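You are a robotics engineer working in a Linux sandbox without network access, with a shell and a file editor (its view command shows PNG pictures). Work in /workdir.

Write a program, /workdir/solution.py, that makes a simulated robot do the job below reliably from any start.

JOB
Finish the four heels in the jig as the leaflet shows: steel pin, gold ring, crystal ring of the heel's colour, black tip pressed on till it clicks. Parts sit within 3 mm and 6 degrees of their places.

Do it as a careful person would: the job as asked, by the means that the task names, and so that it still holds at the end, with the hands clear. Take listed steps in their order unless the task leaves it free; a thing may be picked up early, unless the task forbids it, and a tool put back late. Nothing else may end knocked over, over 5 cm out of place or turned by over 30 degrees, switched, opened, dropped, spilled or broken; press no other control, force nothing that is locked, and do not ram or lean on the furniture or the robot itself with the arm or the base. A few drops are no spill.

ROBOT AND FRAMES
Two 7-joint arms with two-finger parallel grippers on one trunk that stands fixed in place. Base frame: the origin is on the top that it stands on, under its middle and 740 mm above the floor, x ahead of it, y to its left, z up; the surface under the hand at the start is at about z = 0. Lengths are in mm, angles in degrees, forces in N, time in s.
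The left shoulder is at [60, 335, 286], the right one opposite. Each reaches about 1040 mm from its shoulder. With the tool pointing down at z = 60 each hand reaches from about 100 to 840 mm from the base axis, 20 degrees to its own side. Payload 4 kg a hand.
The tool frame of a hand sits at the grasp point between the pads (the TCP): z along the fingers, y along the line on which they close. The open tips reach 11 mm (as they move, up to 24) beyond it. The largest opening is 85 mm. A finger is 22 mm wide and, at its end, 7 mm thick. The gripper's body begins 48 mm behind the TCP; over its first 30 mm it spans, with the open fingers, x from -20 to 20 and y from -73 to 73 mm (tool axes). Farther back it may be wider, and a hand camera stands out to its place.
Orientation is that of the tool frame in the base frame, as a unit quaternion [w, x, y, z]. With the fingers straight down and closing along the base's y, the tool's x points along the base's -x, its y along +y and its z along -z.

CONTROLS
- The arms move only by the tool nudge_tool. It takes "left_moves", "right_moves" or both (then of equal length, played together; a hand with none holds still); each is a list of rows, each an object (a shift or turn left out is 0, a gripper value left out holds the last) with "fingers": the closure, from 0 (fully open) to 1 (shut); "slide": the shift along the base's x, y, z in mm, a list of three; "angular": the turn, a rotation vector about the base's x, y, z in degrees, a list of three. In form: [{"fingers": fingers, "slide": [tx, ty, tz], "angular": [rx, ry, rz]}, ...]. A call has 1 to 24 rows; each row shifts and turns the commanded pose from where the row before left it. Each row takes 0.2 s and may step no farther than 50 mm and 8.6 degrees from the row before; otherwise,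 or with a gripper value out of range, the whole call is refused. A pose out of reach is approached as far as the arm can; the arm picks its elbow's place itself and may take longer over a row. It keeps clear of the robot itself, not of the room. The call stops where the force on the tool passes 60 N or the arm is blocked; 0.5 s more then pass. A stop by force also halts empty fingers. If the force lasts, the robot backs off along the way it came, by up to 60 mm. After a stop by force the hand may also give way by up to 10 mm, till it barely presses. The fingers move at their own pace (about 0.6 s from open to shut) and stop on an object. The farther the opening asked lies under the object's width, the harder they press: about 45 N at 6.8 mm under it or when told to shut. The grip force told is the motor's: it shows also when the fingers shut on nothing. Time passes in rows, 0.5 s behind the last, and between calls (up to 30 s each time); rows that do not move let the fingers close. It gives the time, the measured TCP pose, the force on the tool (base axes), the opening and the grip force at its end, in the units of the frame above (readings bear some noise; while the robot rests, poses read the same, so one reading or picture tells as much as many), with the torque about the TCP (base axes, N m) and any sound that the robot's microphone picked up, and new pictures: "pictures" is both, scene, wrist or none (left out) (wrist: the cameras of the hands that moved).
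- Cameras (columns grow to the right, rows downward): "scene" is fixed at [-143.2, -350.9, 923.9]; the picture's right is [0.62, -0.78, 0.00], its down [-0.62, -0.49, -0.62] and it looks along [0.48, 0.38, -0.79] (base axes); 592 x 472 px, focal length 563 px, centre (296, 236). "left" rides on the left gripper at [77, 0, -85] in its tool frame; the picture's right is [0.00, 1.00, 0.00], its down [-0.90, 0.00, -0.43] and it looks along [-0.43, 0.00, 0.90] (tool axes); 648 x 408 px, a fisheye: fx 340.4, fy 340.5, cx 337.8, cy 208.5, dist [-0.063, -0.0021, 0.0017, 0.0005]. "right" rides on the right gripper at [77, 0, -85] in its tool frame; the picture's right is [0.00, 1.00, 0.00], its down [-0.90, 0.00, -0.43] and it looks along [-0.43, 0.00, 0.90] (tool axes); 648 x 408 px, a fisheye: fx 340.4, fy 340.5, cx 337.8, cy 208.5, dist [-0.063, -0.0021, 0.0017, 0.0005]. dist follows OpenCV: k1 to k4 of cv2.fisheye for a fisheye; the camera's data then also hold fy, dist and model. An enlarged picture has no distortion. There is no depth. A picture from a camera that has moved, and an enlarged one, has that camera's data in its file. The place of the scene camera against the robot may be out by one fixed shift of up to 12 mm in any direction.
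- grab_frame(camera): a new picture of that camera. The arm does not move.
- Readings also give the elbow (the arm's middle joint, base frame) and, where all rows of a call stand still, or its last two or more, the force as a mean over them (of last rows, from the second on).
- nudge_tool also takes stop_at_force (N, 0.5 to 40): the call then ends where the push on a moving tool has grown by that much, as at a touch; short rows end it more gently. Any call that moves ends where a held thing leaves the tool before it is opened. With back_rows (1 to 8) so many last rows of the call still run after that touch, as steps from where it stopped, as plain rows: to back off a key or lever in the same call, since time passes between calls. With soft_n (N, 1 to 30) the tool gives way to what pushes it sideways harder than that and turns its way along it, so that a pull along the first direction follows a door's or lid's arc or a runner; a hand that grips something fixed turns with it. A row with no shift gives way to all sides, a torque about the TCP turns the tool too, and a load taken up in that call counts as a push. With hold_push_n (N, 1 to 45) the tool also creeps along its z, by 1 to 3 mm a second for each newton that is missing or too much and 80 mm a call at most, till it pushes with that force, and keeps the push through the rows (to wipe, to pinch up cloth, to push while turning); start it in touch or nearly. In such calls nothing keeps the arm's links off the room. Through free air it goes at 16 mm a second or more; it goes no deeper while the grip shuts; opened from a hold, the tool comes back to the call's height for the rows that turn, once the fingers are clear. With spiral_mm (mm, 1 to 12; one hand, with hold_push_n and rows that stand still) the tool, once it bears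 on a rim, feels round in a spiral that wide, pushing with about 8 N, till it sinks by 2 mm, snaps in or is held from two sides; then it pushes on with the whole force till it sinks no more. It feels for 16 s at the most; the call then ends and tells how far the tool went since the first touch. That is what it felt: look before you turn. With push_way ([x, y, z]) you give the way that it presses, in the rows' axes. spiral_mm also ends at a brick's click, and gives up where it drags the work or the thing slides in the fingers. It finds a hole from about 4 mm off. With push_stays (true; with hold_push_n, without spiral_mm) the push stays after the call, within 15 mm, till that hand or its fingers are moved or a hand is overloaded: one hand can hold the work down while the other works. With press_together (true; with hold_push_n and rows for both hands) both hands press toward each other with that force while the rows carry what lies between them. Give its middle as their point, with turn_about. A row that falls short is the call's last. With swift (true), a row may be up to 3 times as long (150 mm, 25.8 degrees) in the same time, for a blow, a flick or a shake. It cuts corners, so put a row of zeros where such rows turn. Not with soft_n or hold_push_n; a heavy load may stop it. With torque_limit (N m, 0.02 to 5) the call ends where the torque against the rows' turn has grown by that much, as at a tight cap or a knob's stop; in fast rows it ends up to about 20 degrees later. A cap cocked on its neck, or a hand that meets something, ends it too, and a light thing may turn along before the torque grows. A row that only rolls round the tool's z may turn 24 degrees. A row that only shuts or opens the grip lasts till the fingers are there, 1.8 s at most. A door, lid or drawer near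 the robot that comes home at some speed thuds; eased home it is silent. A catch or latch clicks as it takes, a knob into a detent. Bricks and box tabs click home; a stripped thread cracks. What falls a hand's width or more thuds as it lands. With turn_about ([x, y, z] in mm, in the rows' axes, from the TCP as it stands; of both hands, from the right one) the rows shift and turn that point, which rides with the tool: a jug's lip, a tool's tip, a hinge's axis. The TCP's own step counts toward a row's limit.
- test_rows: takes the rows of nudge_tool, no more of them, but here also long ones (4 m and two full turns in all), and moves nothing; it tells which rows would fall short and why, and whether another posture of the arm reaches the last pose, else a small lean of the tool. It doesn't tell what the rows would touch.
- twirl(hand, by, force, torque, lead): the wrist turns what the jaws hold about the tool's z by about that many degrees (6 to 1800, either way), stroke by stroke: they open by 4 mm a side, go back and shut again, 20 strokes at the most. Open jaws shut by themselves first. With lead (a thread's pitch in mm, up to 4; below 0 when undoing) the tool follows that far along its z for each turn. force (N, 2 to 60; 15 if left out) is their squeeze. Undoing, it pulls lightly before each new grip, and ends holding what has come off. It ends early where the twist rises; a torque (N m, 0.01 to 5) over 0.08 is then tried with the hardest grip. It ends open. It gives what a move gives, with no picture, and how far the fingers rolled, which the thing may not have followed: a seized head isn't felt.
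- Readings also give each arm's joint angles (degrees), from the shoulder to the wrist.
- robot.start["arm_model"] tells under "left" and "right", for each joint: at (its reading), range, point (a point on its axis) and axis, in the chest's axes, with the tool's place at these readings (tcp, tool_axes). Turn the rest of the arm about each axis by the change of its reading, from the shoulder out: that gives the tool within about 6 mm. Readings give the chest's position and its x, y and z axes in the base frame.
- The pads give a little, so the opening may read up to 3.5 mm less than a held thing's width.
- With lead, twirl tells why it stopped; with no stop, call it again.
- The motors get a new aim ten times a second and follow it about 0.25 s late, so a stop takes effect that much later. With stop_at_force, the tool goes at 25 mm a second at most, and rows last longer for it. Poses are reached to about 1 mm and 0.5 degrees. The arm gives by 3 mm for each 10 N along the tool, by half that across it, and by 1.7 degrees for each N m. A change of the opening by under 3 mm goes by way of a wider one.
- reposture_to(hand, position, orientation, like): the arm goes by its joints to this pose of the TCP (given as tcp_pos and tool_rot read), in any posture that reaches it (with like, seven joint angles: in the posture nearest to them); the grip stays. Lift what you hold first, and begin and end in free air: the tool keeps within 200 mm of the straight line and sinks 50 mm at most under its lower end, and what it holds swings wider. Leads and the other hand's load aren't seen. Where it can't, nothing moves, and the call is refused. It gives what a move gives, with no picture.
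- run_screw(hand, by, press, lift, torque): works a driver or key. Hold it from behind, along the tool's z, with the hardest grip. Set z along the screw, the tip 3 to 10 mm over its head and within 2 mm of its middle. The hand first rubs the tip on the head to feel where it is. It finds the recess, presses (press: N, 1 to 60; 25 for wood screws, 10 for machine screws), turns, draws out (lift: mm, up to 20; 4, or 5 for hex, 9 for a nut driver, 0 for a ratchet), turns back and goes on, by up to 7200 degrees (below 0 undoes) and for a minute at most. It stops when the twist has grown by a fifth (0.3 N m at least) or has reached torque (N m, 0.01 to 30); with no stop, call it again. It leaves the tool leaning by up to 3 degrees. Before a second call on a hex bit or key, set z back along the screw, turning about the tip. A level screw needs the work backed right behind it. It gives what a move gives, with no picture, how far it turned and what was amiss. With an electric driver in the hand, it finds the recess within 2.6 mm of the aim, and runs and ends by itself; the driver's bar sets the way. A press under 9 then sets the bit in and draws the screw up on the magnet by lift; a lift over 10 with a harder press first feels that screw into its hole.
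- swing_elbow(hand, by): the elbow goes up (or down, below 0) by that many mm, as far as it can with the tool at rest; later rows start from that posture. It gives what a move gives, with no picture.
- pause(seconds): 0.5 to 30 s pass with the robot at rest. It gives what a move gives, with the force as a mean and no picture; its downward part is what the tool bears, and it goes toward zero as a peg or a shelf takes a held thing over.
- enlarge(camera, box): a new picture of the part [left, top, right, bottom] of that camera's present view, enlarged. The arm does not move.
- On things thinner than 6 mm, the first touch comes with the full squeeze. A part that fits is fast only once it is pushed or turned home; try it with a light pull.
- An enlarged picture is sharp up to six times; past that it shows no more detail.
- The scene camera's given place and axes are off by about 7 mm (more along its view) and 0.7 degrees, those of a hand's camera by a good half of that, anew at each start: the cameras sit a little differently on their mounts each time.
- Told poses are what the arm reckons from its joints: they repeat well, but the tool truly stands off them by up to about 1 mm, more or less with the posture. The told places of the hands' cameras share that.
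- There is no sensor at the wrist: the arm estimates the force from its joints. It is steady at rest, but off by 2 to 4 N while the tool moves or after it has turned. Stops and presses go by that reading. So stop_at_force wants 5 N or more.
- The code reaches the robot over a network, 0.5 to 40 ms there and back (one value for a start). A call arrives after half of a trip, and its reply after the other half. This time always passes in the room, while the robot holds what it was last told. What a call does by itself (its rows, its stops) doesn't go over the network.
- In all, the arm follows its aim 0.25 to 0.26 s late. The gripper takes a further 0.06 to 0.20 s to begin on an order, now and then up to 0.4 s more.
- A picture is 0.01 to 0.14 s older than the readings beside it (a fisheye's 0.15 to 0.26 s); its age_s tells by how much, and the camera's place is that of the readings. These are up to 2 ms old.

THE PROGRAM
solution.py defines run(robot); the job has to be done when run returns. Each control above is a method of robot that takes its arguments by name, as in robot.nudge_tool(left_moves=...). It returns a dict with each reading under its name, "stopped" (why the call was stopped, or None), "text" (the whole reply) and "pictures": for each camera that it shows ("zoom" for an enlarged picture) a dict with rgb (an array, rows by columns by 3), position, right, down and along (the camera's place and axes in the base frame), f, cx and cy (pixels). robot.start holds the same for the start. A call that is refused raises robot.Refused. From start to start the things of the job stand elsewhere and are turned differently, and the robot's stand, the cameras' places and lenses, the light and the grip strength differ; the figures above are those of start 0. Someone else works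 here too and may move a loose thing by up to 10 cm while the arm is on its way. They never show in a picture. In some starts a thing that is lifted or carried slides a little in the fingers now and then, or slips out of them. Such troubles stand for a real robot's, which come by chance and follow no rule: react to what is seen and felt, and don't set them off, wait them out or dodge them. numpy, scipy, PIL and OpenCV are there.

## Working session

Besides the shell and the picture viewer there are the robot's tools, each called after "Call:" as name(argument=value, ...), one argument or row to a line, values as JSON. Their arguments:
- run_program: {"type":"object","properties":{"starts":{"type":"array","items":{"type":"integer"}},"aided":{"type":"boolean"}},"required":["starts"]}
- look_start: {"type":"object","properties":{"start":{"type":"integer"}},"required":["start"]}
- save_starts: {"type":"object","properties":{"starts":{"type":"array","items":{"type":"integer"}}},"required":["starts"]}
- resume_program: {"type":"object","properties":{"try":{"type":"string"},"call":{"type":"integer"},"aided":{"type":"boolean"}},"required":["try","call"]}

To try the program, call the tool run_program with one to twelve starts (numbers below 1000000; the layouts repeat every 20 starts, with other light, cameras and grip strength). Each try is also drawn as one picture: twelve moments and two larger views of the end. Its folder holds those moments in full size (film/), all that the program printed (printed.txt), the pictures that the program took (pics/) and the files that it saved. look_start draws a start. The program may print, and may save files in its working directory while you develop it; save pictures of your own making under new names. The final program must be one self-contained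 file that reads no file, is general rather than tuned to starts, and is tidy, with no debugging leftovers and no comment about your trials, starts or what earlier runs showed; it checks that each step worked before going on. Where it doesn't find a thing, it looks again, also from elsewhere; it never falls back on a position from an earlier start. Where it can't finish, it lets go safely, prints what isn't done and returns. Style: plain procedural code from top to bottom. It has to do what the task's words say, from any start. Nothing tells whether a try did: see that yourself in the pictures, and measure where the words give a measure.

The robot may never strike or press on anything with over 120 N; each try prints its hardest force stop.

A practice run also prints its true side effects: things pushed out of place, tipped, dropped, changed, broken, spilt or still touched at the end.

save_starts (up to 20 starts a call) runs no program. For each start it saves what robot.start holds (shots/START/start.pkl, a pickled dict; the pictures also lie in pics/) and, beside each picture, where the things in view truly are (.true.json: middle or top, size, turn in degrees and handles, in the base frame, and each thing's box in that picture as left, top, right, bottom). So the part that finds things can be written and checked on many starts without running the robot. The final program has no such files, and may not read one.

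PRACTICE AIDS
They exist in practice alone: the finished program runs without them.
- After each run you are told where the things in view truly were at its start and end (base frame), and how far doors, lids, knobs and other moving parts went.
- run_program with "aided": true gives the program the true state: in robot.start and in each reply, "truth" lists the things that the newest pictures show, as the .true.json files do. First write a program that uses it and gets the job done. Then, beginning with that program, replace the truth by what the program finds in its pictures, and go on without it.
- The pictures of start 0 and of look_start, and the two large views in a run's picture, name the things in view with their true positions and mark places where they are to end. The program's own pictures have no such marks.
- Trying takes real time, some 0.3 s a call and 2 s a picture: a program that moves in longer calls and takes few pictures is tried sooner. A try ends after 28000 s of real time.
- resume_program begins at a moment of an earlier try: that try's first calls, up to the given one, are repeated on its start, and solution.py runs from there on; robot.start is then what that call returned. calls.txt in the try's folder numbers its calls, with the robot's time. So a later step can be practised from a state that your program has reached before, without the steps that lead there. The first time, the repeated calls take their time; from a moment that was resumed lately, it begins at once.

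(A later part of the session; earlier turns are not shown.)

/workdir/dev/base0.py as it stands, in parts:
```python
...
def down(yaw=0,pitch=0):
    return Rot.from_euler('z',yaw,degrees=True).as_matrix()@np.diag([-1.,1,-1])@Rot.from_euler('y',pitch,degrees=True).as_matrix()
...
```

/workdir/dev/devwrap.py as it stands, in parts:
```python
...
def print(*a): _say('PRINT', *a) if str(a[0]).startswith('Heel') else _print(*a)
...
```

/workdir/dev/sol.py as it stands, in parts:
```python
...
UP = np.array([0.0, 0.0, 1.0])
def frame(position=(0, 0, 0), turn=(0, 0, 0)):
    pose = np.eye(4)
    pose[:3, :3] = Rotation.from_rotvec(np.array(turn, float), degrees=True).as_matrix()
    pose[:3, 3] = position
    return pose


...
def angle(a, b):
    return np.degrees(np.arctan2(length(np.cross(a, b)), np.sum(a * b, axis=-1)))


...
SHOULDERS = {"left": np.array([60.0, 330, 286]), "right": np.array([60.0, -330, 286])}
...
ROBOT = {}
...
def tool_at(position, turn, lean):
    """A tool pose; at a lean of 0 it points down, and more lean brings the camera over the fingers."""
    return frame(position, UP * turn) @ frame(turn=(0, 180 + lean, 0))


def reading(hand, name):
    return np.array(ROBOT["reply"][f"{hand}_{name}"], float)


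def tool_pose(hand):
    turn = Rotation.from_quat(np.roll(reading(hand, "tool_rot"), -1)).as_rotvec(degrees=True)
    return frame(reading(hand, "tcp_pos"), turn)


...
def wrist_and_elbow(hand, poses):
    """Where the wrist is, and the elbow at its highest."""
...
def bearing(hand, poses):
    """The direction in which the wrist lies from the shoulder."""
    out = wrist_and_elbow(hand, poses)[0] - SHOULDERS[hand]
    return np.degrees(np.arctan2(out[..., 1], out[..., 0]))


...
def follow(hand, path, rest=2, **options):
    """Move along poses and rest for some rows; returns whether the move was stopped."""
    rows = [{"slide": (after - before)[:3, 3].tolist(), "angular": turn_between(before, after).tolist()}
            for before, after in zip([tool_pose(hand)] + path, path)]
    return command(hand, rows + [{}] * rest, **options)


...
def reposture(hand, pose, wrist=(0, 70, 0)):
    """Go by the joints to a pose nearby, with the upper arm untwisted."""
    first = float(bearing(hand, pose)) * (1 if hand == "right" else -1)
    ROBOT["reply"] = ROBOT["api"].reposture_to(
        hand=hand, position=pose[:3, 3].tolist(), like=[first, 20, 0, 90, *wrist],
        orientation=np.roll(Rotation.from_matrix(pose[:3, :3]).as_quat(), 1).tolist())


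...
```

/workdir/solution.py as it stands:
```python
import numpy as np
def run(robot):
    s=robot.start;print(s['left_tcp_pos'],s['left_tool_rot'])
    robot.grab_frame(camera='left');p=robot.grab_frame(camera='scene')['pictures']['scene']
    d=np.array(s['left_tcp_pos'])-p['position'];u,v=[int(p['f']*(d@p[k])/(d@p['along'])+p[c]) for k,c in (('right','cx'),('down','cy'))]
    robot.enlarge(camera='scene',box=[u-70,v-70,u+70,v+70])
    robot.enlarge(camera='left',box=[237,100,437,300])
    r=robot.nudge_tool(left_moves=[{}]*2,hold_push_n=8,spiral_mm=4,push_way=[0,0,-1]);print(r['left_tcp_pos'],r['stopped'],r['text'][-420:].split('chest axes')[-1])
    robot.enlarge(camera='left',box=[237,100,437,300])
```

View /workdir/pics/m1.png

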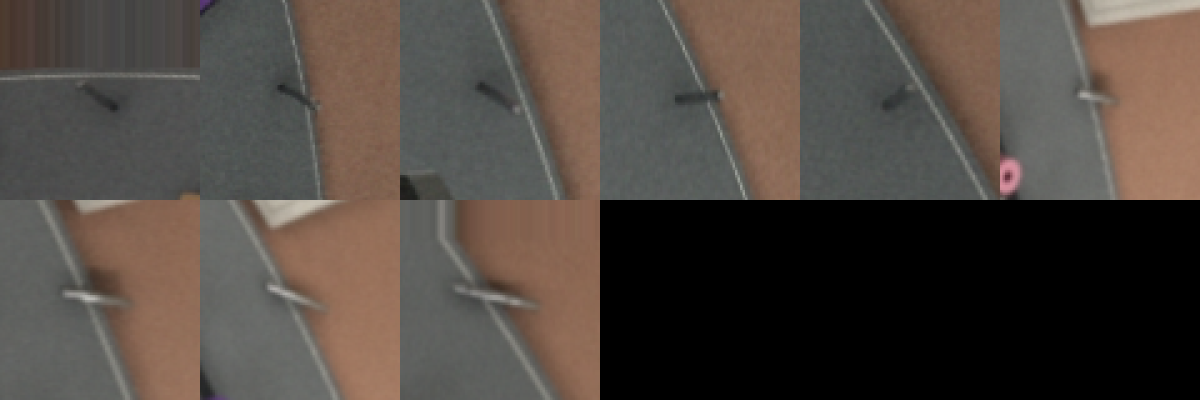

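```bash
cd /workdir; cat dev/sol.py > solution.py; cat >> solution.py <<'E'
def run(robot):
    np.set_printoptions(precision=0,suppress=True)
    ROBOT.update(api=robot,reply=robot.start,clicked=False,loads=dict.fromkeys(SHOULDERS));h='left'
    def st(m): print(m,tool_pose(h)[:3,3],'tilt %.0f'%angle(tool_pose(h)[:3,2],-UP),reading(h,'joint angles'))
    def tr(m,pose,w=(0,70,0)):
        try: reposture(h,pose,w);st(m);return 1
        except robot.Refused as e: print(m,e)
    st('start');p=tool_pose(h);down=lambda q:tool_at(q,180+bearing(h,tool_at(q,0,0)),0)
    w=wrist_and_elbow(h,p)[0];print('wrist',w)
    tr('same place',down(p[:3,3])) or tr('same pose',p,reading(h,'joint angles')[4:].tolist()) or tr('out',down(np.array([480,330,300.])))
    j=reading(h,'joint angles')[6];p=tool_pose(h)
    follow(h,[p@frame(turn=UP*j*k/22) for k in range(1,23)]);st('rolled')
    tr('same place',down(tool_pose(h)[:3,3]))
E
```

```text
(no output)
```

Call:
resume_program(
  try="013_start8",
  call=258,
)

```text
start 8: the program ran to its end; ended at 489 s after 4 calls; force stops 0; side effects: heel is still touched; picture: runs/016_start8/film.png
truly, at the start (base frame, mm): heel jig middle [458.0, 268.0, 19.0], turned -105.0 degrees; pink heel middle [309.0, 420.0, 42.0], turned -158.0 degrees; steel heel pin middle [480.0, 55.0, 39.0], turned -90.0 degrees; gold ring middle [573.0, 113.0, 13.0], turned 117.0 degrees; pink crystal ring middle [235.0, 184.0, 13.0], turned 65.0 degrees; pink heel middle [235.0, 604.0, 42.0], turned 13.0 degrees; steel heel pin middle [480.0, 15.0, 39.0], turned -90.0 degrees; gold ring middle [463.0, -123.0, 13.0], turned -168.0 degrees; pink crystal ring middle [297.0, 151.0, 13.0], turned 151.0 degrees; purple heel middle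 [229.0, 348.0, 42.0], turned 11.0 degrees; steel heel pin middle [480.0, -25.0, 39.0], turned -90.0 degrees; gold ring middle [573.0, -5.0, 13.0], turned 40.0 degrees; purple crystal ring middle [224.0, -118.0, 13.0], turned 156.0 degrees; purple heel middle [302.0, 617.0, 42.0], turned 33.0 degrees; steel heel pin middle [480.0, -65.0, 39.0], turned -90.0 degrees; gold ring middle [302.0, -174.0, 13.0], turned -23.0 degrees
truly, at the end (base frame, mm): heel jig middle [458.0, 268.0, 19.0], turned -105.0 degrees; pink heel middle [363.0, 418.0, 254.0], turned -137.0 degrees; steel heel pin middle [480.0, 55.0, 39.0], turned -90.0 degrees; gold ring middle [573.0, 113.0, 13.0], turned 117.0 degrees; pink crystal ring middle [235.0, 184.0, 13.0], turned 65.0 degrees; pink heel middle [260.0, 524.0, 42.0], turned 0.0 degrees; steel heel pin middle [480.0, 15.0, 39.0], turned -90.0 degrees; gold ring middle [463.0, -123.0, 13.0], turned -168.0 degrees; pink crystal ring middle [297.0, 151.0, 13.0], turned 151.0 degrees; purple heel middle [435.0, 163.0, 54.0], turned -104.0 degrees; steel heel pin middle [480.0, -25.0, 39.0], turned -90.0 degrees; gold ring middle [573.0, -5.0, 13.0], turned 40.0 degrees; purple crystal ring middle [224.0, -118.0, 13.0], turned 156.0 degrees; purple heel middle [453.0, 233.0, 54.0], turned -104.0 degrees; steel heel pin middle [480.0, -65.0, 39.0], turned -90.0 degrees; gold ring middle [302.0, -174.0, 13.0], turned -23.0 degrees
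start [348. 426. 284.] tilt 70 [ -28.   39.   82.  144.  -55.  117. -176.]
wrist [ 92. 564. 389.]
same place it found no way there; nothing moved
same pose [348. 426. 284.] tilt 70 [ -28.   39.   82.  144.  -55.  117. -176.]
rolled [347. 426. 282.] tilt 70 [ -28.   40.   81.  144.  -55.  117. -176.]
same place it found no way there; nothing moved
```

```bash
cd /workdir/dev; ls; wc -l p*.py; cat build.py; cat p1_fit.py
```

```text
L.sh
a1.py
a2.py
a3.py
a4.py
a5.py
a6.py
a7.py
a8.py
a9.py
b1.py
b2.py
b3.py
b4.py
b5.py
b6.py
b7.py
b8.py
b9.py
base0.py
build.py
c1.py
c2.py
c3.py
c4.py
c5.py
c6.py
c7.py
cal0.npy
cal10.npy
cal11.npy
chaos.py
d1.py
d2.py
d3.py
d4.py
d5.py
d6.py
d7.py
d8.py
devwrap.py
e1.py
ed.py
ev.py
f1.txt
f2.txt
fake.py
heelc.pkl
layouts.py
mount0.pkl
mount1.pkl
mount10.pkl
mount11.pkl
mount14.pkl
mount15.pkl
mount18.pkl
mount19.pkl
mount2.pkl
mount4.pkl
mount5.pkl
mount9.pkl
mp.py
p1_fit.py
p1_shapes.py
p2_see.py
p3_move.py
p4_task.py
res.py
rp.py
smoke.py
sol.py
st.py
t1.py
util.py
  328 p1_fit.py
  127 p1_shapes.py
  262 p2_see.py
  401 p3_move.py
  489 p4_task.py
 1607 total
import sys,os
D='/workdir/dev/'
R=lambda n:open(D+n).read() if os.path.exists(D+n) else ''
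src=R('p1_fit.py').replace('#SHAPES\n',R('p1_shapes.py'))+R('p2_see.py')+R('p3_move.py')+R('p4_task.py')
open(D+'sol.py','w').write(src)
if len(sys.argv)>1:
    open('/workdir/solution.py','w').write(src+''.join(R(n) for n in sys.argv[1:] if n!='final'))
"""Finish four heels in their jig: heel, steel pin, gold ring, crystal ring, black tip.

Every part is found by its colour, measured by fitting its outline to enlarged hand camera
pictures, measured again in the fingers and set into its place with a force stop.
Poses are 4 x 4 matrices in the base frame, lengths are in mm and angles in degrees.
"""
from contextlib import suppress
from itertools import product

import cv2
import numpy as np
from scipy.ndimage import gaussian_filter1d
from scipy.spatial.transform import Rotation

# ---------------------------------------------------------------- poses

UP = np.array([0.0, 0.0, 1.0])


def frame(position=(0, 0, 0), turn=(0, 0, 0)):
    pose = np.eye(4)
    pose[:3, :3] = Rotation.from_rotvec(np.array(turn, float), degrees=True).as_matrix()
    pose[:3, 3] = position
    return pose


def placed(pose, position):
    """The orientation of pose at another position."""
    result = pose.copy()
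    result[:3, 3] = position
    return result


def shifted(pose, shift):
    return placed(pose, pose[:3, 3] + shift)


def inverse(pose):
    return np.linalg.inv(pose)


def apply(pose, points):
    return np.asarray(points, float) @ pose[:3, :3].T + pose[:3, 3]


def length(vectors):
    return np.linalg.norm(vectors, axis=-1)


def unit(vectors):
    return vectors / (length(vectors)[..., None] + 1e-12)


def angle(a, b):
    return np.degrees(np.arctan2(length(np.cross(a, b)), np.sum(a * b, axis=-1)))


def wrapped(degrees):
    return (degrees + 180) % 360 - 180


def heading(degrees):
    return np.array([np.cos(np.radians(degrees)), np.sin(np.radians(degrees)), 0.0])


def turn_between(start, end):
    return Rotation.from_matrix(end[:3, :3] @ start[:3, :3].T).as_rotvec(degrees=True)


def swing(a, b):
    """The shortest turn that takes the direction a to the direction b."""
    axis = np.cross(a, b)
    if length(axis) < 1e-9:
        axis = np.cross(a, [0.6, 0.8, 0.01])
    return unit(axis) * angle(a, b)


def pointed(pose, axis):
    """The pose, turned the shortest way till its z points along axis."""
    return placed(frame(turn=swing(pose[:3, 2], axis)) @ pose, pose[:3, 3])


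# ---------------------------------------------------------------- shapes
# A shape is an array of short edges: middle, run, the normals of the two faces that meet
# there, and in the last row whether the edge also shows when both faces are in view.

def drawn(corners, normal=UP, closed=True, step=1.5):
    """The edges of a polygon that lies on a face."""
    corners = np.array(corners, float)
    ends = np.roll(corners, -1, axis=0) if closed else corners[1:]
    edges = []
    for a, b in zip(corners, ends):
        count = max(1, round(length(b - a) / step))
        for k in range(count):
            edges.append([a + (b - a) * (k + 0.5) / count, (b - a) / count, normal, normal, (1, 0, 0)])
    return np.array(edges, float)


def circle(radius, z, count=48):
    turns = np.arange(count) * 2 * np.pi / count
    return np.column_stack([radius * np.cos(turns), radius * np.sin(turns), np.full(count, float(z))])


def rectangle(x, y, half_x, half_y, z):
    return [(x + i * half_x, y + j * half_y, z) for i, j in ((-1, -1), (1, -1), (1, 1), (-1, 1))]


def lofted(sections, sharp=()):
    """The edges of a solid through cross-sections along z; those listed in sharp are creases."""
    grid = np.array(sections)
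    after = np.roll(grid, -1, axis=1)
    sides = unit(np.cross(after[1:] - grid[:-1], grid[1:] - after[:-1]))
    cap = np.broadcast_to(UP, (1,) + grid.shape[1:])
    faces = np.concatenate([-cap, sides, cap])
    crease = np.zeros(grid.shape)
    crease[list(sharp)] = 1
    around = np.stack([(grid + after) / 2, after - grid, faces[:-1], faces[1:], crease], axis=2)
    along = np.stack([(grid[1:] + grid[:-1]) / 2, grid[1:] - grid[:-1], sides,
                      np.roll(sides, 1, axis=1), 0 * sides], axis=2)
    return np.concatenate([around.reshape(-1, 5, 3), along.reshape(-1, 5, 3)])


def lathed(profile, sharp=(), count=48):
    return lofted([circle(radius, z, count) for radius, z in profile], sharp)


#SHAPES

# ---------------------------------------------------------------- cameras

def project(view, points):
    local = (np.asarray(points, float) - view["camera"][:3, 3]) @ view["camera"][:3, :3]
    if view["dist"] is None:
        flat = local[..., :2] / np.maximum(local[..., 2:], 1e-3)
    else:
        off = np.arctan2(length(local[..., :2]), local[..., 2])
        bent = off * np.polyval([*view["dist"][::-1], 1], np.minimum(off, 1.5) ** 2)
        flat = unit(local[..., :2]) * bent[..., None]
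    return flat * view["f"] + view["centre"]


def rays(view, pixels):
    flat = (np.asarray(pixels, float) - view["centre"]) / view["f"]
    bent = length(flat)
    off = np.arctan(bent)
    if view["dist"] is not None:
        for _ in range(8):
            off = bent / np.polyval([*view["dist"][::-1], 1], off ** 2)
    local = np.concatenate([unit(flat) * np.sin(off)[..., None], np.cos(off)[..., None]], axis=-1)
    return local @ view["camera"][:3, :3].T


def on_level(view, pixels, z):
    """Where the rays through the pixels meet the height z."""
    way, eye = rays(view, pixels), view["camera"][:3, 3]
    return eye + way * ((z - eye[2]) / np.minimum(way[..., 2], -1e-3))[..., None]


def pixels_per_mm(view, points):
    away = np.asarray(points, float) - view["camera"][:3, 3]
    depth = away @ view["camera"][:3, 2] if view["dist"] is None else length(away)
    return view["f"] / np.maximum(depth, 1)


def crossing(views, pixels, near, pull=1e-4):
    """The point nearest to one ray of each view, drawn lightly toward near."""
    matrix, target = pull * np.eye(3), pull * np.asarray(near, float)
    for view, pixel in zip(views, pixels):
        way = rays(view, pixel)
        across = np.eye(3) - np.outer(way, way)
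        matrix, target = matrix + across, target + across @ view["camera"][:3, 3]
    return np.linalg.solve(matrix, target)


def sample(image, pixels):
    pixels = np.asarray(pixels, np.float32)
    grid = pixels.reshape(len(pixels), -1, 2)
    values = cv2.remap(image, grid, None, cv2.INTER_LINEAR, borderMode=cv2.BORDER_REPLICATE)
    return values.reshape(pixels.shape[:-1] + image.shape[2:])


def finger_reach(opening):
    """How far the finger tips stand beyond the TCP."""
    return np.interp(opening, [0, 18, 35, 50, 70, 85], [24, 24, 23, 21, 16.5, 11])


def in_sight(view, points):
    """Which points are in the picture and not behind a finger."""
    pixels = project(view, points)
    seen = np.all((pixels > 3) & (pixels < np.array(view["rgb"].shape[1::-1]) - 4), axis=-1)
    to_tool = inverse(view["tool"])
    eye, local = apply(to_tool, view["camera"][:3, 3]), apply(to_tool, points)
    half, tip = view["opening"] / 2 - 0.2, finger_reach(view["opening"])
    for low, high in (((-11, half, tip - 38), (10.5, half + 7, tip - 2)),
                      ((-8, half + 6, tip - 45), (8, half + 14, tip - 10)),
                      ((-19, half + 3, tip - 90), (19, half + 32, tip - 38))):
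        for side in ((1, 1, 1), (1, -1, 1)):
            ends = (np.array([low, high]) * side - eye) / (local - eye + 1e-9)[..., None, :]
            enter, leave = ends.min(-2).max(-1), ends.max(-2).min(-1)
            seen &= (enter > leave) | (enter > 1)
    return seen


# ---------------------------------------------------------------- fitting outlines

def outline(shape, pose, view):
    """The edges of a shape that show: points, their pixels, unit normals there and lengths."""
    edges = shape["edges"]
    sight = apply(inverse(pose), view["camera"][:3, 3]) - edges[:, 0]
    first, second = np.sum(sight * edges[:, 2], axis=1) > 0, np.sum(sight * edges[:, 3], axis=1) > 0
    shows = (first != second) | (first & (edges[:, 4, 0] > 0))
    edges, sight = edges[shows], unit(sight[shows])
    if "inside" in shape:
        steps = np.arange(3, 70, 3.0)[:, None, None]
        clear = ~shape["inside"](edges[:, 0] + steps * sight).any(axis=0)
        edges, sight = edges[clear], sight[clear]
    points = apply(pose, edges[:, 0])
    pixels = project(view, points)
    run = unit(project(view, apply(pose, edges[:, 0] + 0.05 * edges[:, 1])) - pixels)
    lengths = length(np.cross(edges[:, 1], sight))
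    keep = in_sight(view, points) & (lengths > 0.1)
    return points[keep], pixels[keep], (run[:, ::-1] * (1, -1))[keep], lengths[keep]


def find_edges(view, pixels, normals, reach):
    """How far along each normal the likeliest edge of the picture lies, and how clear it is."""
    steps = np.arange(-np.ceil(reach) - 3, np.ceil(reach) + 3.1, 0.5)
    line = pixels[:, None] + steps[:, None] * normals[:, None]
    side = (normals[:, ::-1] * (1, -1))[:, None]
    profile = np.mean([sample(view["rgb"], line + k * side) for k in (-2, -1, 0, 1, 2)], axis=0)
    slope = gaussian_filter1d(profile, 2.2, axis=1, order=1, mode="nearest") * 6
    level = gaussian_filter1d(profile, 4, axis=1, mode="nearest") + 25
    size, contrast = length(slope), length(slope / level)
    peak = (size >= np.roll(size, 1, axis=1)) & (size > np.roll(size, -1, axis=1)) & (abs(steps) <= reach)
    merit = peak * contrast ** 2 / (contrast ** 2 + 0.3 ** 2) * np.exp(-0.7 * (steps / reach) ** 2)
    rows, best = np.arange(len(pixels)), merit[:, 1:-1].argmax(axis=1) + 1
    before, here, after = size[rows, best - 1], size[rows, best], size[rows, best + 1]
    fraction = np.clip((after - before) / np.maximum(2 * here - before - after, 1e-6) / 2, -0.5, 0.5)
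    clearness = peak[rows, best] * np.clip((contrast[rows, best] - 0.06) / 0.1, 0, 1)
    return steps[best] + 0.5 * fraction, clearness


def refine(shape, pose, views, slack, reaches=(2, 1.2, 0.7, 0.5, 0.5), axes=None):
    """Fit a pose to the edges in the views; returns it and the share of the outline that was seen.

    slack tells how far the pose may be off: three shifts and three turns in the frame axes.
    Of two views from different places, the first may give way till their lines of sight meet.
    """
    axes = pose if axes is None else axes
    start, change, share = inverse(axes) @ pose, np.zeros(7), 0.0
    apart = unit(np.cross(*[(view["camera"] - pose)[:3, 3] for view in (views[0], views[-1])]))
    for reach in reaches:
        rows, gaps, trust, lengths, fine = [], [], [], [], []
        pivot = apply(axes, change[:3])
        for view, give in zip(views, (apart, 0 * apart)):
            points, pixels, normals, spans = outline(shape, shifted(pose, change[6] * give), view)
            if len(points) < 4:
                continue
            scale = np.median(pixels_per_mm(view, points))
            offsets, clearness = find_edges(view, pixels, normals, max(2.5, reach * scale))
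            ways = [*axes[:3, :3].T] + [np.cross(np.radians(a), points - pivot) for a in axes[:3, :3].T] + [give]
            rows.append(np.column_stack([np.sum((project(view, points + 0.01 * way) - pixels) * normals, axis=1)
                                         for way in ways]) * 100 / scale)
            gaps.append(offsets / scale)
            trust.append(clearness)
            lengths.append(spans)
            fine.append(np.full(len(points), max(shape["fine"], 1.2 / scale)))
        if not rows:
            return pose, 0.0
        rows, gaps, trust, lengths, fine = map(np.concatenate, (rows, gaps, trust, lengths, fine))
        stiffness, step = 1 / np.array([*slack, 1.5]) ** 2, np.zeros(7)
        for width in (1, 0.7, 0.5, 0.35, 0.25, 0.25):
            miss = (gaps - rows @ step) / np.maximum(reach * width, fine / 2)
            weights = 12 * trust * lengths / (1 + miss ** 2) ** 1.5
            step = np.linalg.solve(rows.T @ (rows * weights[:, None]) + np.diag(stiffness),
                                   rows.T @ (weights * gaps) - stiffness * change)
        change += step
        pose = axes @ frame(change[:3], change[3:6]) @ start
        share = np.average(trust * (abs(gaps - rows @ step) < fine), weights=lengths)
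    return pose, share


def edge_maps(view, point, gate=None, density=2.5):
    """Coarse maps of how clear the edges are, one for each of eight directions."""
    shrink = min(1.0, density / pixels_per_mm(view, point))
    small = cv2.resize(view["rgb"], None, fx=shrink, fy=shrink, interpolation=cv2.INTER_AREA)
    small = np.log(cv2.GaussianBlur(small, (0, 0), 0.7) + 25)
    across, down = cv2.Sobel(small, -1, 1, 0) / 3, cv2.Sobel(small, -1, 0, 1) / 3
    whole = length(across) ** 2 + length(down) ** 2 + 1e-9
    clear = whole / (whole + 0.15 ** 2)
    if gate is not None:
        near = cv2.resize(gate.astype(np.float32), small.shape[1::-1], interpolation=cv2.INTER_AREA)
        clear *= 0.25 + 0.75 * cv2.dilate(near, np.ones((7, 7)))
    maps = []
    for way in np.arange(8) * np.pi / 8:
        agrees = length(across * np.cos(way) + down * np.sin(way)) ** 2 / whole
        maps.append(cv2.GaussianBlur((clear * agrees ** 3).astype(np.float32), (0, 0), 0.9))
    return np.array(maps), shrink


def slide_outline(shape, pose, view, maps, shrink, reach):
    """Slide an outline over the edge maps: the best score and its shift in pixels."""
    _, pixels, normals, spans = outline(shape, pose, view)
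    if len(pixels) < 4:
        return 0.0, np.zeros(2)
    far = int(reach * pixels_per_mm(view, pose[:3, 3]) * shrink) + 1
    ways = np.round(np.arctan2(normals[:, 1], normals[:, 0]) * 8 / np.pi).astype(int) % 8
    total = np.zeros((2 * far + 1, 2 * far + 1), np.float32)
    for (u, v), way, span in zip(np.round((pixels + 0.5) * shrink - 0.5).astype(int), ways, spans):
        patch = maps[way, max(v - far, 0):v + far + 1, max(u - far, 0):u + far + 1]
        top, left = max(far - v, 0), max(far - u, 0)
        total[top:top + patch.shape[0], left:left + patch.shape[1]] += span * patch
    _, best, _, where = cv2.minMaxLoc(total)
    return best / (spans.sum() + 5), (np.array(where) - far) / shrink


def search(shape, guesses, views, reach, gates=None, density=2.5):
    """Shift each guessed pose to where its outline matches best; (score, pose), best first."""
    gates = gates or [None] * len(views)
    maps = [edge_maps(view, guesses[0][:3, 3], gate, density) for view, gate in zip(views, gates)]
    found = []
    for guess in guesses:
        slides = [slide_outline(shape, guess, view, *coarse, reach) for view, coarse in zip(views, maps)]
        pixels = [project(view, guess[:3, 3]) + shift for view, (_, shift) in zip(views, slides)]
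        found.append((np.mean([score for score, _ in slides]),
                      placed(guess, crossing(views, pixels, guess[:3, 3]))))
    return sorted(found, key=lambda item: -item[0])
```

```bash
cd /workdir/dev; cat p1_shapes.py; cat p2_see.py
```

```text
def flare(z):
    """How far a heel's cross-section at height z has gone from its round stem to its D."""
    return np.clip(1 - (z - 7.5) / 37, 0, 1) ** 2


def heel_shape(lowest):
    """A heel from the height lowest up; its origin is under the bore, its flat side toward +y."""
    arc = [(20.1 * np.cos(a), 20.1 * np.sin(a) - 2) for a in np.linspace(np.pi, 2 * np.pi, 25)]
    side = [(20.1, y) for y in np.linspace(-2, 15.7, 7)[1:]]
    flat = [(x, 18.2) for x in np.linspace(18, -18, 13)]
    foot = np.array(arc + side + flat + [(-x, y) for x, y in side[::-1]])
    stem = 8.8 * unit(foot)
    heights = [z for z in [0, *np.linspace(2.5, 65, 26)] if z >= lowest]
    sections = [np.column_stack([stem + (foot - stem) * (flare(z) if z else 0.94), np.full(len(foot), z)])
                for z in heights]

    def inside(points):
        z = points[..., 2]
        return (z > 0) & (z < 64.7) & (length(points[..., :2]) < 8.3 + 9 * flare(z))

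    edges = lofted(sections, [-1])[len(foot) if lowest else 0:]
    return {"edges": np.concatenate([edges, drawn(circle(3.35, 65, 24))]), "inside": inside, "fine": 0.4}


def ring_shape(radius):
    body = lathed([(radius, z) for z in np.linspace(0, 8, 5)], (0, 4))
    bores = [drawn(circle(3.42, 8, 24)), drawn(circle(3.42, 0, 24), -UP)]
    return {"edges": np.concatenate([body, *bores]), "fine": 0.22}


def tip_shape():
    wall = [(8.8, z) for z in np.linspace(0, 10.7, 7)]
    rounding = [(7.5 + 1.3 * np.cos(a), 10.7 + 1.3 * np.sin(a)) for a in np.radians([30, 60, 90])]
    return {"edges": lathed(wall + rounding), "fine": 0.3}


def pin_shape(lowest):
    """A pin from the height lowest up."""
    end = [(2.1, 0), (2.7, 0.55), (3, 1.5)]
    profile = end + [(3, z) for z in np.linspace(3.5, 43.5, 21)] + [(r, 47 - z) for r, z in end[::-1]]
    edges = lathed([(r, z) for r, z in profile if z >= lowest], (0, -1), 24)
    return {"edges": edges[24 if lowest else 0:], "fine": 0.22}


def stack_shape(count):
    """A heel's stem with the first parts of its stack; count includes the heel."""
    heel = heel_shape(20)
    edges, tops = [heel["edges"]], [(0, 0)]
    for part in (PIN, GOLD, CRYSTAL, TIP)[:count - 1]:
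        edges.append(part["shape"]["edges"].copy())
        edges[-1][:, 0, 2] += part["rest"]
        tops.append((min(part["radius"], 8.8) - 0.2, part["rest"] + part["height"] - 0.5))

    def inside(points):
        off, z = length(points[..., :2]), points[..., 2]
        return heel["inside"](points) | np.any([(off < radius) & (z < top) for radius, top in tops], axis=0)

    return {"edges": np.concatenate(edges), "inside": inside, "fine": 0.6}


def top_shape(count):
    """What the last part adds to a stack."""
    part = (HEEL, PIN, GOLD, CRYSTAL, TIP)[count - 1]
    edges = part["shape"]["edges"].copy()
    edges[:, 0, 2] += part["rest"]
    return dict(STACKS[count], edges=edges[edges[:, 0, 2] > (50, 68, 67, 75, 83)[count - 1]], fine=0.3)


def jig_shape():
    """The labels and the pockets' rims; the origin is on top of the plate, in its middle."""
    edges = []
    for x in POCKETS:
        edges.append(drawn(rectangle(x, LABEL_Y, 20.05, 5.55, 0.3), step=2.5))
        for radius in (21.2, 25.5):
            arc = [(x + radius * np.cos(a), 4 + radius * np.sin(a), 7.6) for a in np.linspace(np.pi, 2 * np.pi, 9)]
            edges.append(drawn(arc + [(x + radius, 4 + radius, 7.6), (x - radius, 4 + radius, 7.6)], step=4))
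    return {"edges": np.concatenate(edges), "fine": 0.6}


def pad_shape(sides):
    """The straight edges of the wide open finger pads, in the tool frame."""
    lines = np.array([[(-11, 42.65, -25), (-11, 42.65, 5)], [(11, 44.07, -25), (11, 44.07, 5)],
                      [(11, 49.2, -25), (11, 49.2, -4)], [(-5, 42.65, 10.85), (5, 42.65, 10.85)],
                      [(11, 44, -26.65), (11, 49, -26.65)], [(-11, 43, -26.6), (-11, 45.5, -26.6)],
                      [(10.3, 43.5, 8.5), (10.3, 49, 8.5)]])
    edges = [drawn(line * (1, side, 1), (1, 0, -1), False, 1) for side in sides for line in lines]
    return {"edges": np.concatenate(edges), "fine": 0.15}


POCKETS = (-108, -36, 36, 108)
LABEL_Y = -35
BORE_Y = 6
MAT_TOP = 9
JIG = jig_shape()
PIN_IN_BLOCK = pin_shape(20)
PIN_HEAD = pin_shape(41)

# A part's origin is at the foot of its axis. grip: the height at which it is held; depth: how far
# the finger tips go past that; rest: its height over the heel's foot; travel: how far it slides on.
HEEL = {"shape": heel_shape(0), "height": 65, "radius": 24, "width": 17.6,
        "grip": 55, "span": 9, "depth": 10, "rest": 0, "travel": 8, "tilts": (16, 100), "ways": 12}
PIN = {"shape": pin_shape(0), "height": 47, "radius": 3, "width": 6,
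       "grip": 36, "span": 9, "depth": 12, "rest": 40.5, "travel": 24.5, "tilts": (90,), "ways": 7}
GOLD = {"shape": ring_shape(9.2), "height": 8, "radius": 9.2, "width": 18.4,
        "grip": 4, "span": 4, "depth": 3, "rest": 65, "travel": 22.5, "tilts": (22, 45, 68, 90), "ways": 24}
CRYSTAL = {"shape": ring_shape(8.8), "height": 8, "radius": 9.8, "width": 19.6,
           "grip": 4, "span": 4, "depth": 3, "rest": 73, "travel": 14.5, "tilts": (22, 45, 68, 90), "ways": 24}
TIP = {"shape": tip_shape(), "height": 12, "radius": 8.8, "width": 17.6,
       "grip": 6.5, "span": 4.5, "depth": 3.5, "rest": 81, "travel": 6.5, "tilts": (22, 45, 68, 90), "ways": 24}
PARTS = {"pink heel": HEEL, "purple heel": HEEL, "steel pin": PIN, "gold ring": GOLD,
         "pink crystal ring": CRYSTAL, "purple crystal ring": CRYSTAL, "black tip": TIP}
STEPS = ("{} heel", "steel pin", "gold ring", "{} crystal ring", "black tip")
STACKS = {count: stack_shape(count) for count in range(1, 6)}
TOPS = {count: top_shape(count) for count in range(1, 6)}


def colour_of(name):
    return name.split()[0]


def middle_of(name, pose):
    return apply(pose, UP * PARTS[name]["height"] / 2)


def upended(name, pose):
    return pose @ frame(UP * PARTS[name]["height"], (0, 180, 0))


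# ---------------------------------------------------------------- what lies on the table

WORLD = {}


def grey_of(views):
    """The colour that the grey mat has in one camera's pictures."""
    pixels = np.concatenate([view["rgb"][:260:2, 60:-60:2] for view in views])
    hsv = cv2.cvtColor(pixels / 255, cv2.COLOR_RGB2HSV)
    grey = np.median(pixels[(hsv[..., 1] <= max(0.2, np.percentile(hsv[..., 1], 15))) & (hsv[..., 2] > 0.15)], axis=0)
    return grey / grey.mean()


def colours(view):
    """Masks of the colours that matter, and the brightness."""
    if "colours" not in view:
        balanced = cv2.GaussianBlur(view["rgb"], (0, 0), 0.8) / (255 * view["grey"]).astype(np.float32)
        hue, strength, bright = cv2.split(cv2.cvtColor(balanced, cv2.COLOR_RGB2HSV))
        usual = np.percentile(bright[::4, ::4], 60)
        tinted = strength * bright > 0.05
        view["colours"] = {
            "pink": ((hue > 318) | (hue < 3)) & (strength > 0.17) & tinted,
            "purple": (hue > 250) & (hue < 300) & (strength > 0.25) & tinted,
            "gold": (hue > 32) & (hue < 65) & (strength > np.interp(hue, [38, 48], [0.48, 0.25])) & tinted,
            "wood": (hue > 26) & (hue < 42) & (strength > 0.38) & tinted,
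            "cloth": (hue > 160) & (hue < 200) & (strength > 0.35) & tinted,
            "grey": (strength < 0.17) & (bright > 0.5 * usual),
            "black": (bright < 0.6 * usual) & ~(tinted & (strength > 0.3)),
            "steel": np.ones(hue.shape, bool),
            "bright": bright}
    return view["colours"]


def top_maps(views, z, names, cell=3.0):
    """Colour masks laid out on the height z, each cell from the nearest view; also the cells' places."""
    x, y = np.meshgrid(np.arange(-60, 810, cell), np.arange(-690, 1200, cell))
    points = np.dstack([x, y, np.full(x.shape, z)])
    nearest = np.full(x.shape, 520.0)
    maps = {name: np.zeros(x.shape, np.float32) for name in names}
    for view in views:
        away = length(points[..., :2] - view["camera"][:2, 3])
        seen = cv2.resize(in_sight(view, points[2::5, 2::5]).astype(np.float32), x.shape[::-1]) > 0.99
        better = seen & (away < nearest)
        nearest[better] = away[better]
        pixels = project(view, points)
        for name in names:
            maps[name][better] = sample(colours(view)[name].astype(np.float32), pixels)[better]
    return maps, points


def disc(size):
    size = 2 * int(size / 2) + 1
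    return cv2.getStructuringElement(cv2.MORPH_ELLIPSE, (size, size))


def patches(mask, points, closing, opening):
    """Rectangles around the patches of a top map, largest first: (pose with x along it, half sizes)."""
    mask = cv2.morphologyEx((mask > 0.5).astype(np.uint8), cv2.MORPH_CLOSE, disc(closing))
    mask = cv2.morphologyEx(mask, cv2.MORPH_OPEN, disc(opening))
    contours, _ = cv2.findContours(mask, cv2.RETR_EXTERNAL, cv2.CHAIN_APPROX_NONE)
    found = []
    for contour in sorted(contours, key=cv2.contourArea, reverse=True):
        border = points[contour[:, 0, 1], contour[:, 0, 0], :2].astype(np.float32)
        (x, y), size, turn = cv2.minAreaRect(border)
        turn = (turn + (90 if size[1] > size[0] else 0)) % 180 - 180
        found.append((frame((x, y, 0), UP * turn), np.array([max(size), min(size)]) / 2 + 1.5))
    return found


def spot_furniture(views):
    """Note the mat, the leaflet behind it and the cloth beside it."""
    maps, points = top_maps(views, MAT_TOP, ("grey", "cloth"))
    mats = [(pose, half) for pose, half in patches(maps["grey"], points, 1, 7)
            if half[0] > 300 and 120 < half[1] < 260 and 200 < pose[0, 3] < 600]
    if not mats:
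        return
    mat, half = WORLD["mat"] = mats[0]
    behind = apply(inverse(mat), points)
    paper = maps["grey"] * (abs(behind[..., 1] - half[1] - 32) < 14) * (abs(behind[..., 0]) < half[0] + 60)
    sheets = [sheet for sheet in patches(paper, points, 5, 5) if sheet[1][0] > 100]
    along, span = (apply(inverse(mat), sheets[0][0][:3, 3])[0], sheets[0][1][0]) if sheets else (0, half[0])
    leaflet = mat @ frame((along, half[1] + 16, 0), (-18, 0, 0)) @ frame((0, 0, 150))
    WORLD["leaflet"] = leaflet, max(span, 420 - span) + 8
    WORLD["cloths"] = [cloth for cloth in patches(maps["cloth"], points, 9, 9) if cloth[1][1] > 25]


def spot_jig(views):
    """The jig's rough pose, from its row of labels on a black plate, or None."""
    maps, points = top_maps(views, MAT_TOP + 12, ("pink", "purple", "black"))
    label = maps["pink"] + maps["purple"]
    x, y = np.meshgrid(np.arange(-54, 55) * 3.0, np.arange(-54, 55) * 3.0)
    best, pose = 0.0, None
    for turn in range(0, 360, 3):
        u, v, _ = np.moveaxis(apply(frame(turn=-UP * turn), np.dstack([x, y, 0 * x])), -1, 0)
        beside = np.min([abs(u - pocket) for pocket in POCKETS], axis=0)
        labels = (beside < 20) & (abs(v - LABEL_Y) < 5.5)
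        plate = (abs(u) < 150) & (abs(v) < 45) & ~labels & ~((beside < 26) & (abs(v - 4) < 26))
        shares = [cv2.matchTemplate(image, (mask / mask.sum()).astype(np.float32), cv2.TM_CCORR)
                  for image, mask in ((label, labels), (maps["black"], plate))]
        _, score, _, (column, row) = cv2.minMaxLoc(shares[0] * shares[1])
        if score > best:
            best, pose = score, frame(points[row + 54, column + 54], UP * turn)
    return pose if best > 0.25 else None


def spot_block(views):
    """The pose of the wooden block that holds the pins, or None."""
    maps, points = top_maps(views, MAT_TOP + 16, ("wood",))
    blocks = [pose for pose, half in patches(maps["wood"], points, 5, 9) if 68 < half[0] < 98 and half[1] < 38]
    return shifted(blocks[0], UP * MAT_TOP) if blocks else None


def floor_under(points):
    """The height of the table, or of what lies on it, at these points."""
    height = np.zeros(np.shape(points)[:-1])
    (mat, half), jig = WORLD["mat"], WORLD["jig"]
    for pose, size, top in ((mat, half - 2, MAT_TOP), (jig, (148, 43), MAT_TOP + 12)):
        height = np.where(over(pose, size, points), top, height)
    return height


def over(pose, half, points):
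    """Which points lie over a rectangle."""
    return (abs(apply(inverse(pose), points)[..., :2]) < half).all(-1)


def paint(mask, view, points):
    """Mark the convex region of the picture that the points span."""
    if (apply(inverse(view["camera"]), points)[:, 2] > 10).all():
        cv2.fillConvexPoly(mask, cv2.convexHull(np.round(project(view, points)).astype(np.int32)), 1)


def explained(view):
    """A mask of what is no loose part: the leaflet, the labels and the heels in the jig."""
    mask = np.zeros(view["rgb"].shape[:2], np.uint8)
    leaflet, span = WORLD["leaflet"]
    for x in np.linspace(-span, span, 9)[:-1]:
        paint(mask, view, apply(leaflet, [(x + i * span / 4, 0, z) for i in (0, 1) for z in (-142, -50, 50, 170)]))
    for place, x in enumerate(POCKETS):
        paint(mask, view, apply(WORLD["jig"], rectangle(x, LABEL_Y, 23, 8.5, 0)))
        if WORLD["done"][place]:
            for low, high in (((27, 0), (27, 9)), ((27, 9), (13, 36)), ((13, 36), (13, stack_height(place) + 2))):
                paint(mask, view, apply(seat_of(place), np.vstack([circle(*low, 12), circle(*high, 12)])))
    return mask > 0


def blobs(view, mask, z):
    """The patches of a mask, laid out on the height z: middle, length, breadth and area."""
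    contours, _ = cv2.findContours(mask.astype(np.uint8), cv2.RETR_EXTERNAL, cv2.CHAIN_APPROX_NONE)
    found = []
    for contour in contours:
        if len(contour) > 10:
            border = on_level(view, contour[:, 0], z)[:, :2].astype(np.float32)
            (x, y), size, _ = cv2.minAreaRect(border)
            found.append((np.array([x, y, z]), max(size), min(size), cv2.contourArea(border)))
    return found


def gleams(view, at, reach, cell):
    """Where streaks of the size of a lying pin show around a point: (score, middle, direction), best first."""
    half, ways, scores = int((reach + 37) / cell), np.arange(0, 180, 6 * cell), []
    x, y = np.meshgrid(*[np.arange(-half, half + 1) * cell] * 2)
    points = at + np.dstack([x, y, 0 * x])
    grey = cv2.GaussianBlur(view["rgb"].mean(-1), (0, 0), 0.4 + 0.2 * pixels_per_mm(view, at))
    level = np.log(sample(grey, project(view, points)) + 25)
    for way in ways:
        turn = cv2.getRotationMatrix2D((half, half), float(way), 1)
        across, along = np.abs(np.gradient(cv2.warpAffine(level, turn, x.shape), cell))
        streaks = np.clip(12 * (across - 2 * along), 0, 1)
        body, end, side = (cv2.blur(streaks, (int(long / cell) + 1, int(broad / cell) + 1))
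                           for long, broad in ((44, 6), (8, 14), (44, 2)))
        ends = np.maximum(*[np.roll(end, int(away / cell), 1) for away in (-31, 31)])
        sides = np.add(*[np.roll(side, int(away / cell), 0) for away in (-6, 6)])
        scores.append(cv2.warpAffine(body - 1.6 * ends - 0.25 * sides, cv2.invertAffineTransform(turn), x.shape))
    best, way = np.max(scores, axis=0) * (np.hypot(x, y) < reach), ways[np.argmax(scores, axis=0)]
    peaks = (best > 0.2) & (best == cv2.dilate(best, np.ones((31, 31))))
    return sorted(zip(best[peaks], points[peaks], way[peaks]), key=lambda gleam: -gleam[0])


def well_seen(view, point):
    """Whether the point and its surroundings show, and not at too flat an angle."""
    steep = angle(view["camera"][:3, 3] - point, UP) < 48
    return steep and in_sight(view, point + circle(14, 0, 6)).all()


def spot_in_view(view):
    """What may be loose parts in one picture: (name, middle, how likely)."""
    masks, free = colours(view), ~explained(view)
    scale = view["f"] / view["camera"][2, 3]
    found = []
    for colour in ("pink", "purple"):
        mask = cv2.morphologyEx((masks[colour] & free).astype(np.uint8), cv2.MORPH_OPEN, disc(3))
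        for at, long, broad, area in blobs(view, mask, 30):
            if 600 < area < 4500 and long < 125:
                found.append((colour + " heel", at, 1.0))
        for at, long, broad, area in blobs(view, mask, 14):
            if 60 < area < 520 and long < 34:
                found.append((colour + " crystal ring", at, 1.0 if area > 130 else 0.4))
    for at, long, broad, area in blobs(view, masks["gold"] & free, 13):
        if 40 < area < 560 and 12 < long < 34:
            on_block = "block" in WORLD and over(WORLD["block"], (88, 30), at)
            found.append(("gold ring", at, 0.1 if on_block else 1.0 if area > 110 else 0.4))
    around = cv2.morphologyEx(masks["bright"], cv2.MORPH_CLOSE, disc(30 * scale))
    for darker, weight in ((0.68, 1.0), (0.85, 0.15)):
        mask = masks["black"] & free & (masks["bright"] < darker * around)
        mask = cv2.morphologyEx(mask.astype(np.uint8), cv2.MORPH_OPEN, disc(7 * scale))
        for at, long, broad, area in blobs(view, mask, 14):
            if 130 < area < 620 and long < 36 and broad > 9:
                found.append(("black tip", at, weight * (0.1 if over(WORLD["jig"], (150, 45), at) else 1)))
    streaky = [(WORLD[key], half) for key, half in (("jig", (156, 51)), ("block", (96, 36))) if key in WORLD]
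    streaky += WORLD["cloths"]
    for score, at, _ in gleams(view, np.append(view["camera"][:2, 3], 12), 330, 1):
        doubtful = any(over(*patch, at) for patch in streaky) or not sample(free * 1.0, project(view, [at]))[0]
        found.append(("steel pin", at, np.interp(score, (0.2, 0.4), (0.1, 1)) * (0.3 if doubtful else 1)))
    mat, half = WORLD["mat"]
    return [(name, at, weight) for name, at, weight in found
            if well_seen(view, at) and at[0] > 0 and over(mat, half + (115, 195), at)]


def spot_parts(views):
    """Bring the list of loose parts up to date for all that these views show."""
    groups = []
    for number, view in enumerate(views):
        for name, at, weight in spot_in_view(view):
            sighting = (number, at, weight, unit(view["camera"][:3, 3] - at)[2] ** 8)
            same = [group for other, group in groups
                    if other == name and length(group[0][1] - at) < PARTS[name]["radius"] + 9]
            if same:
                same[0].append(sighting)
            else:
                groups.append((name, [sighting]))
    fresh = []
    for name, group in groups:
        at = np.average([s[1] for s in group], axis=0, weights=[s[2] * s[3] for s in group])
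        votes = [max([s[2] for s in group if s[0] == number], default=0) for number in range(len(views))]
        chances = sum(vote > 0 or well_seen(view, at) for vote, view in zip(votes, views))
        fresh.append({"name": name, "at": at, "likely": sum(votes) / (chances + 0.2)})
    kept = [old for old in WORLD["loose"] if not any(well_seen(view, old["at"]) for view in views)
            and not any(new["name"] == old["name"] and length(new["at"] - old["at"]) < 25 for new in fresh)]
    WORLD["loose"] = kept + fresh


def loose_parts():
    """What lies about, and the pins that still stand in the block."""
    return WORLD["loose"] + [{"name": "steel pin", "at": apply(WORLD["block"], (slot, 0, 30)), "likely": 1.0,
                              "slot": slot} for slot in WORLD["slots"] if "block" in WORLD]


def seat_of(place):
    """The pose of the heel in a pocket."""
    return WORLD["jig"] @ WORLD["seats"][place]


def part_for(place, step):
    return STEPS[step].format(WORLD["labels"][place])


def stack_height(place):
    parts = [PARTS[part_for(place, step)] for step in range(WORLD["done"][place])]
    return max([part["rest"] + part["height"] for part in parts], default=0)
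```

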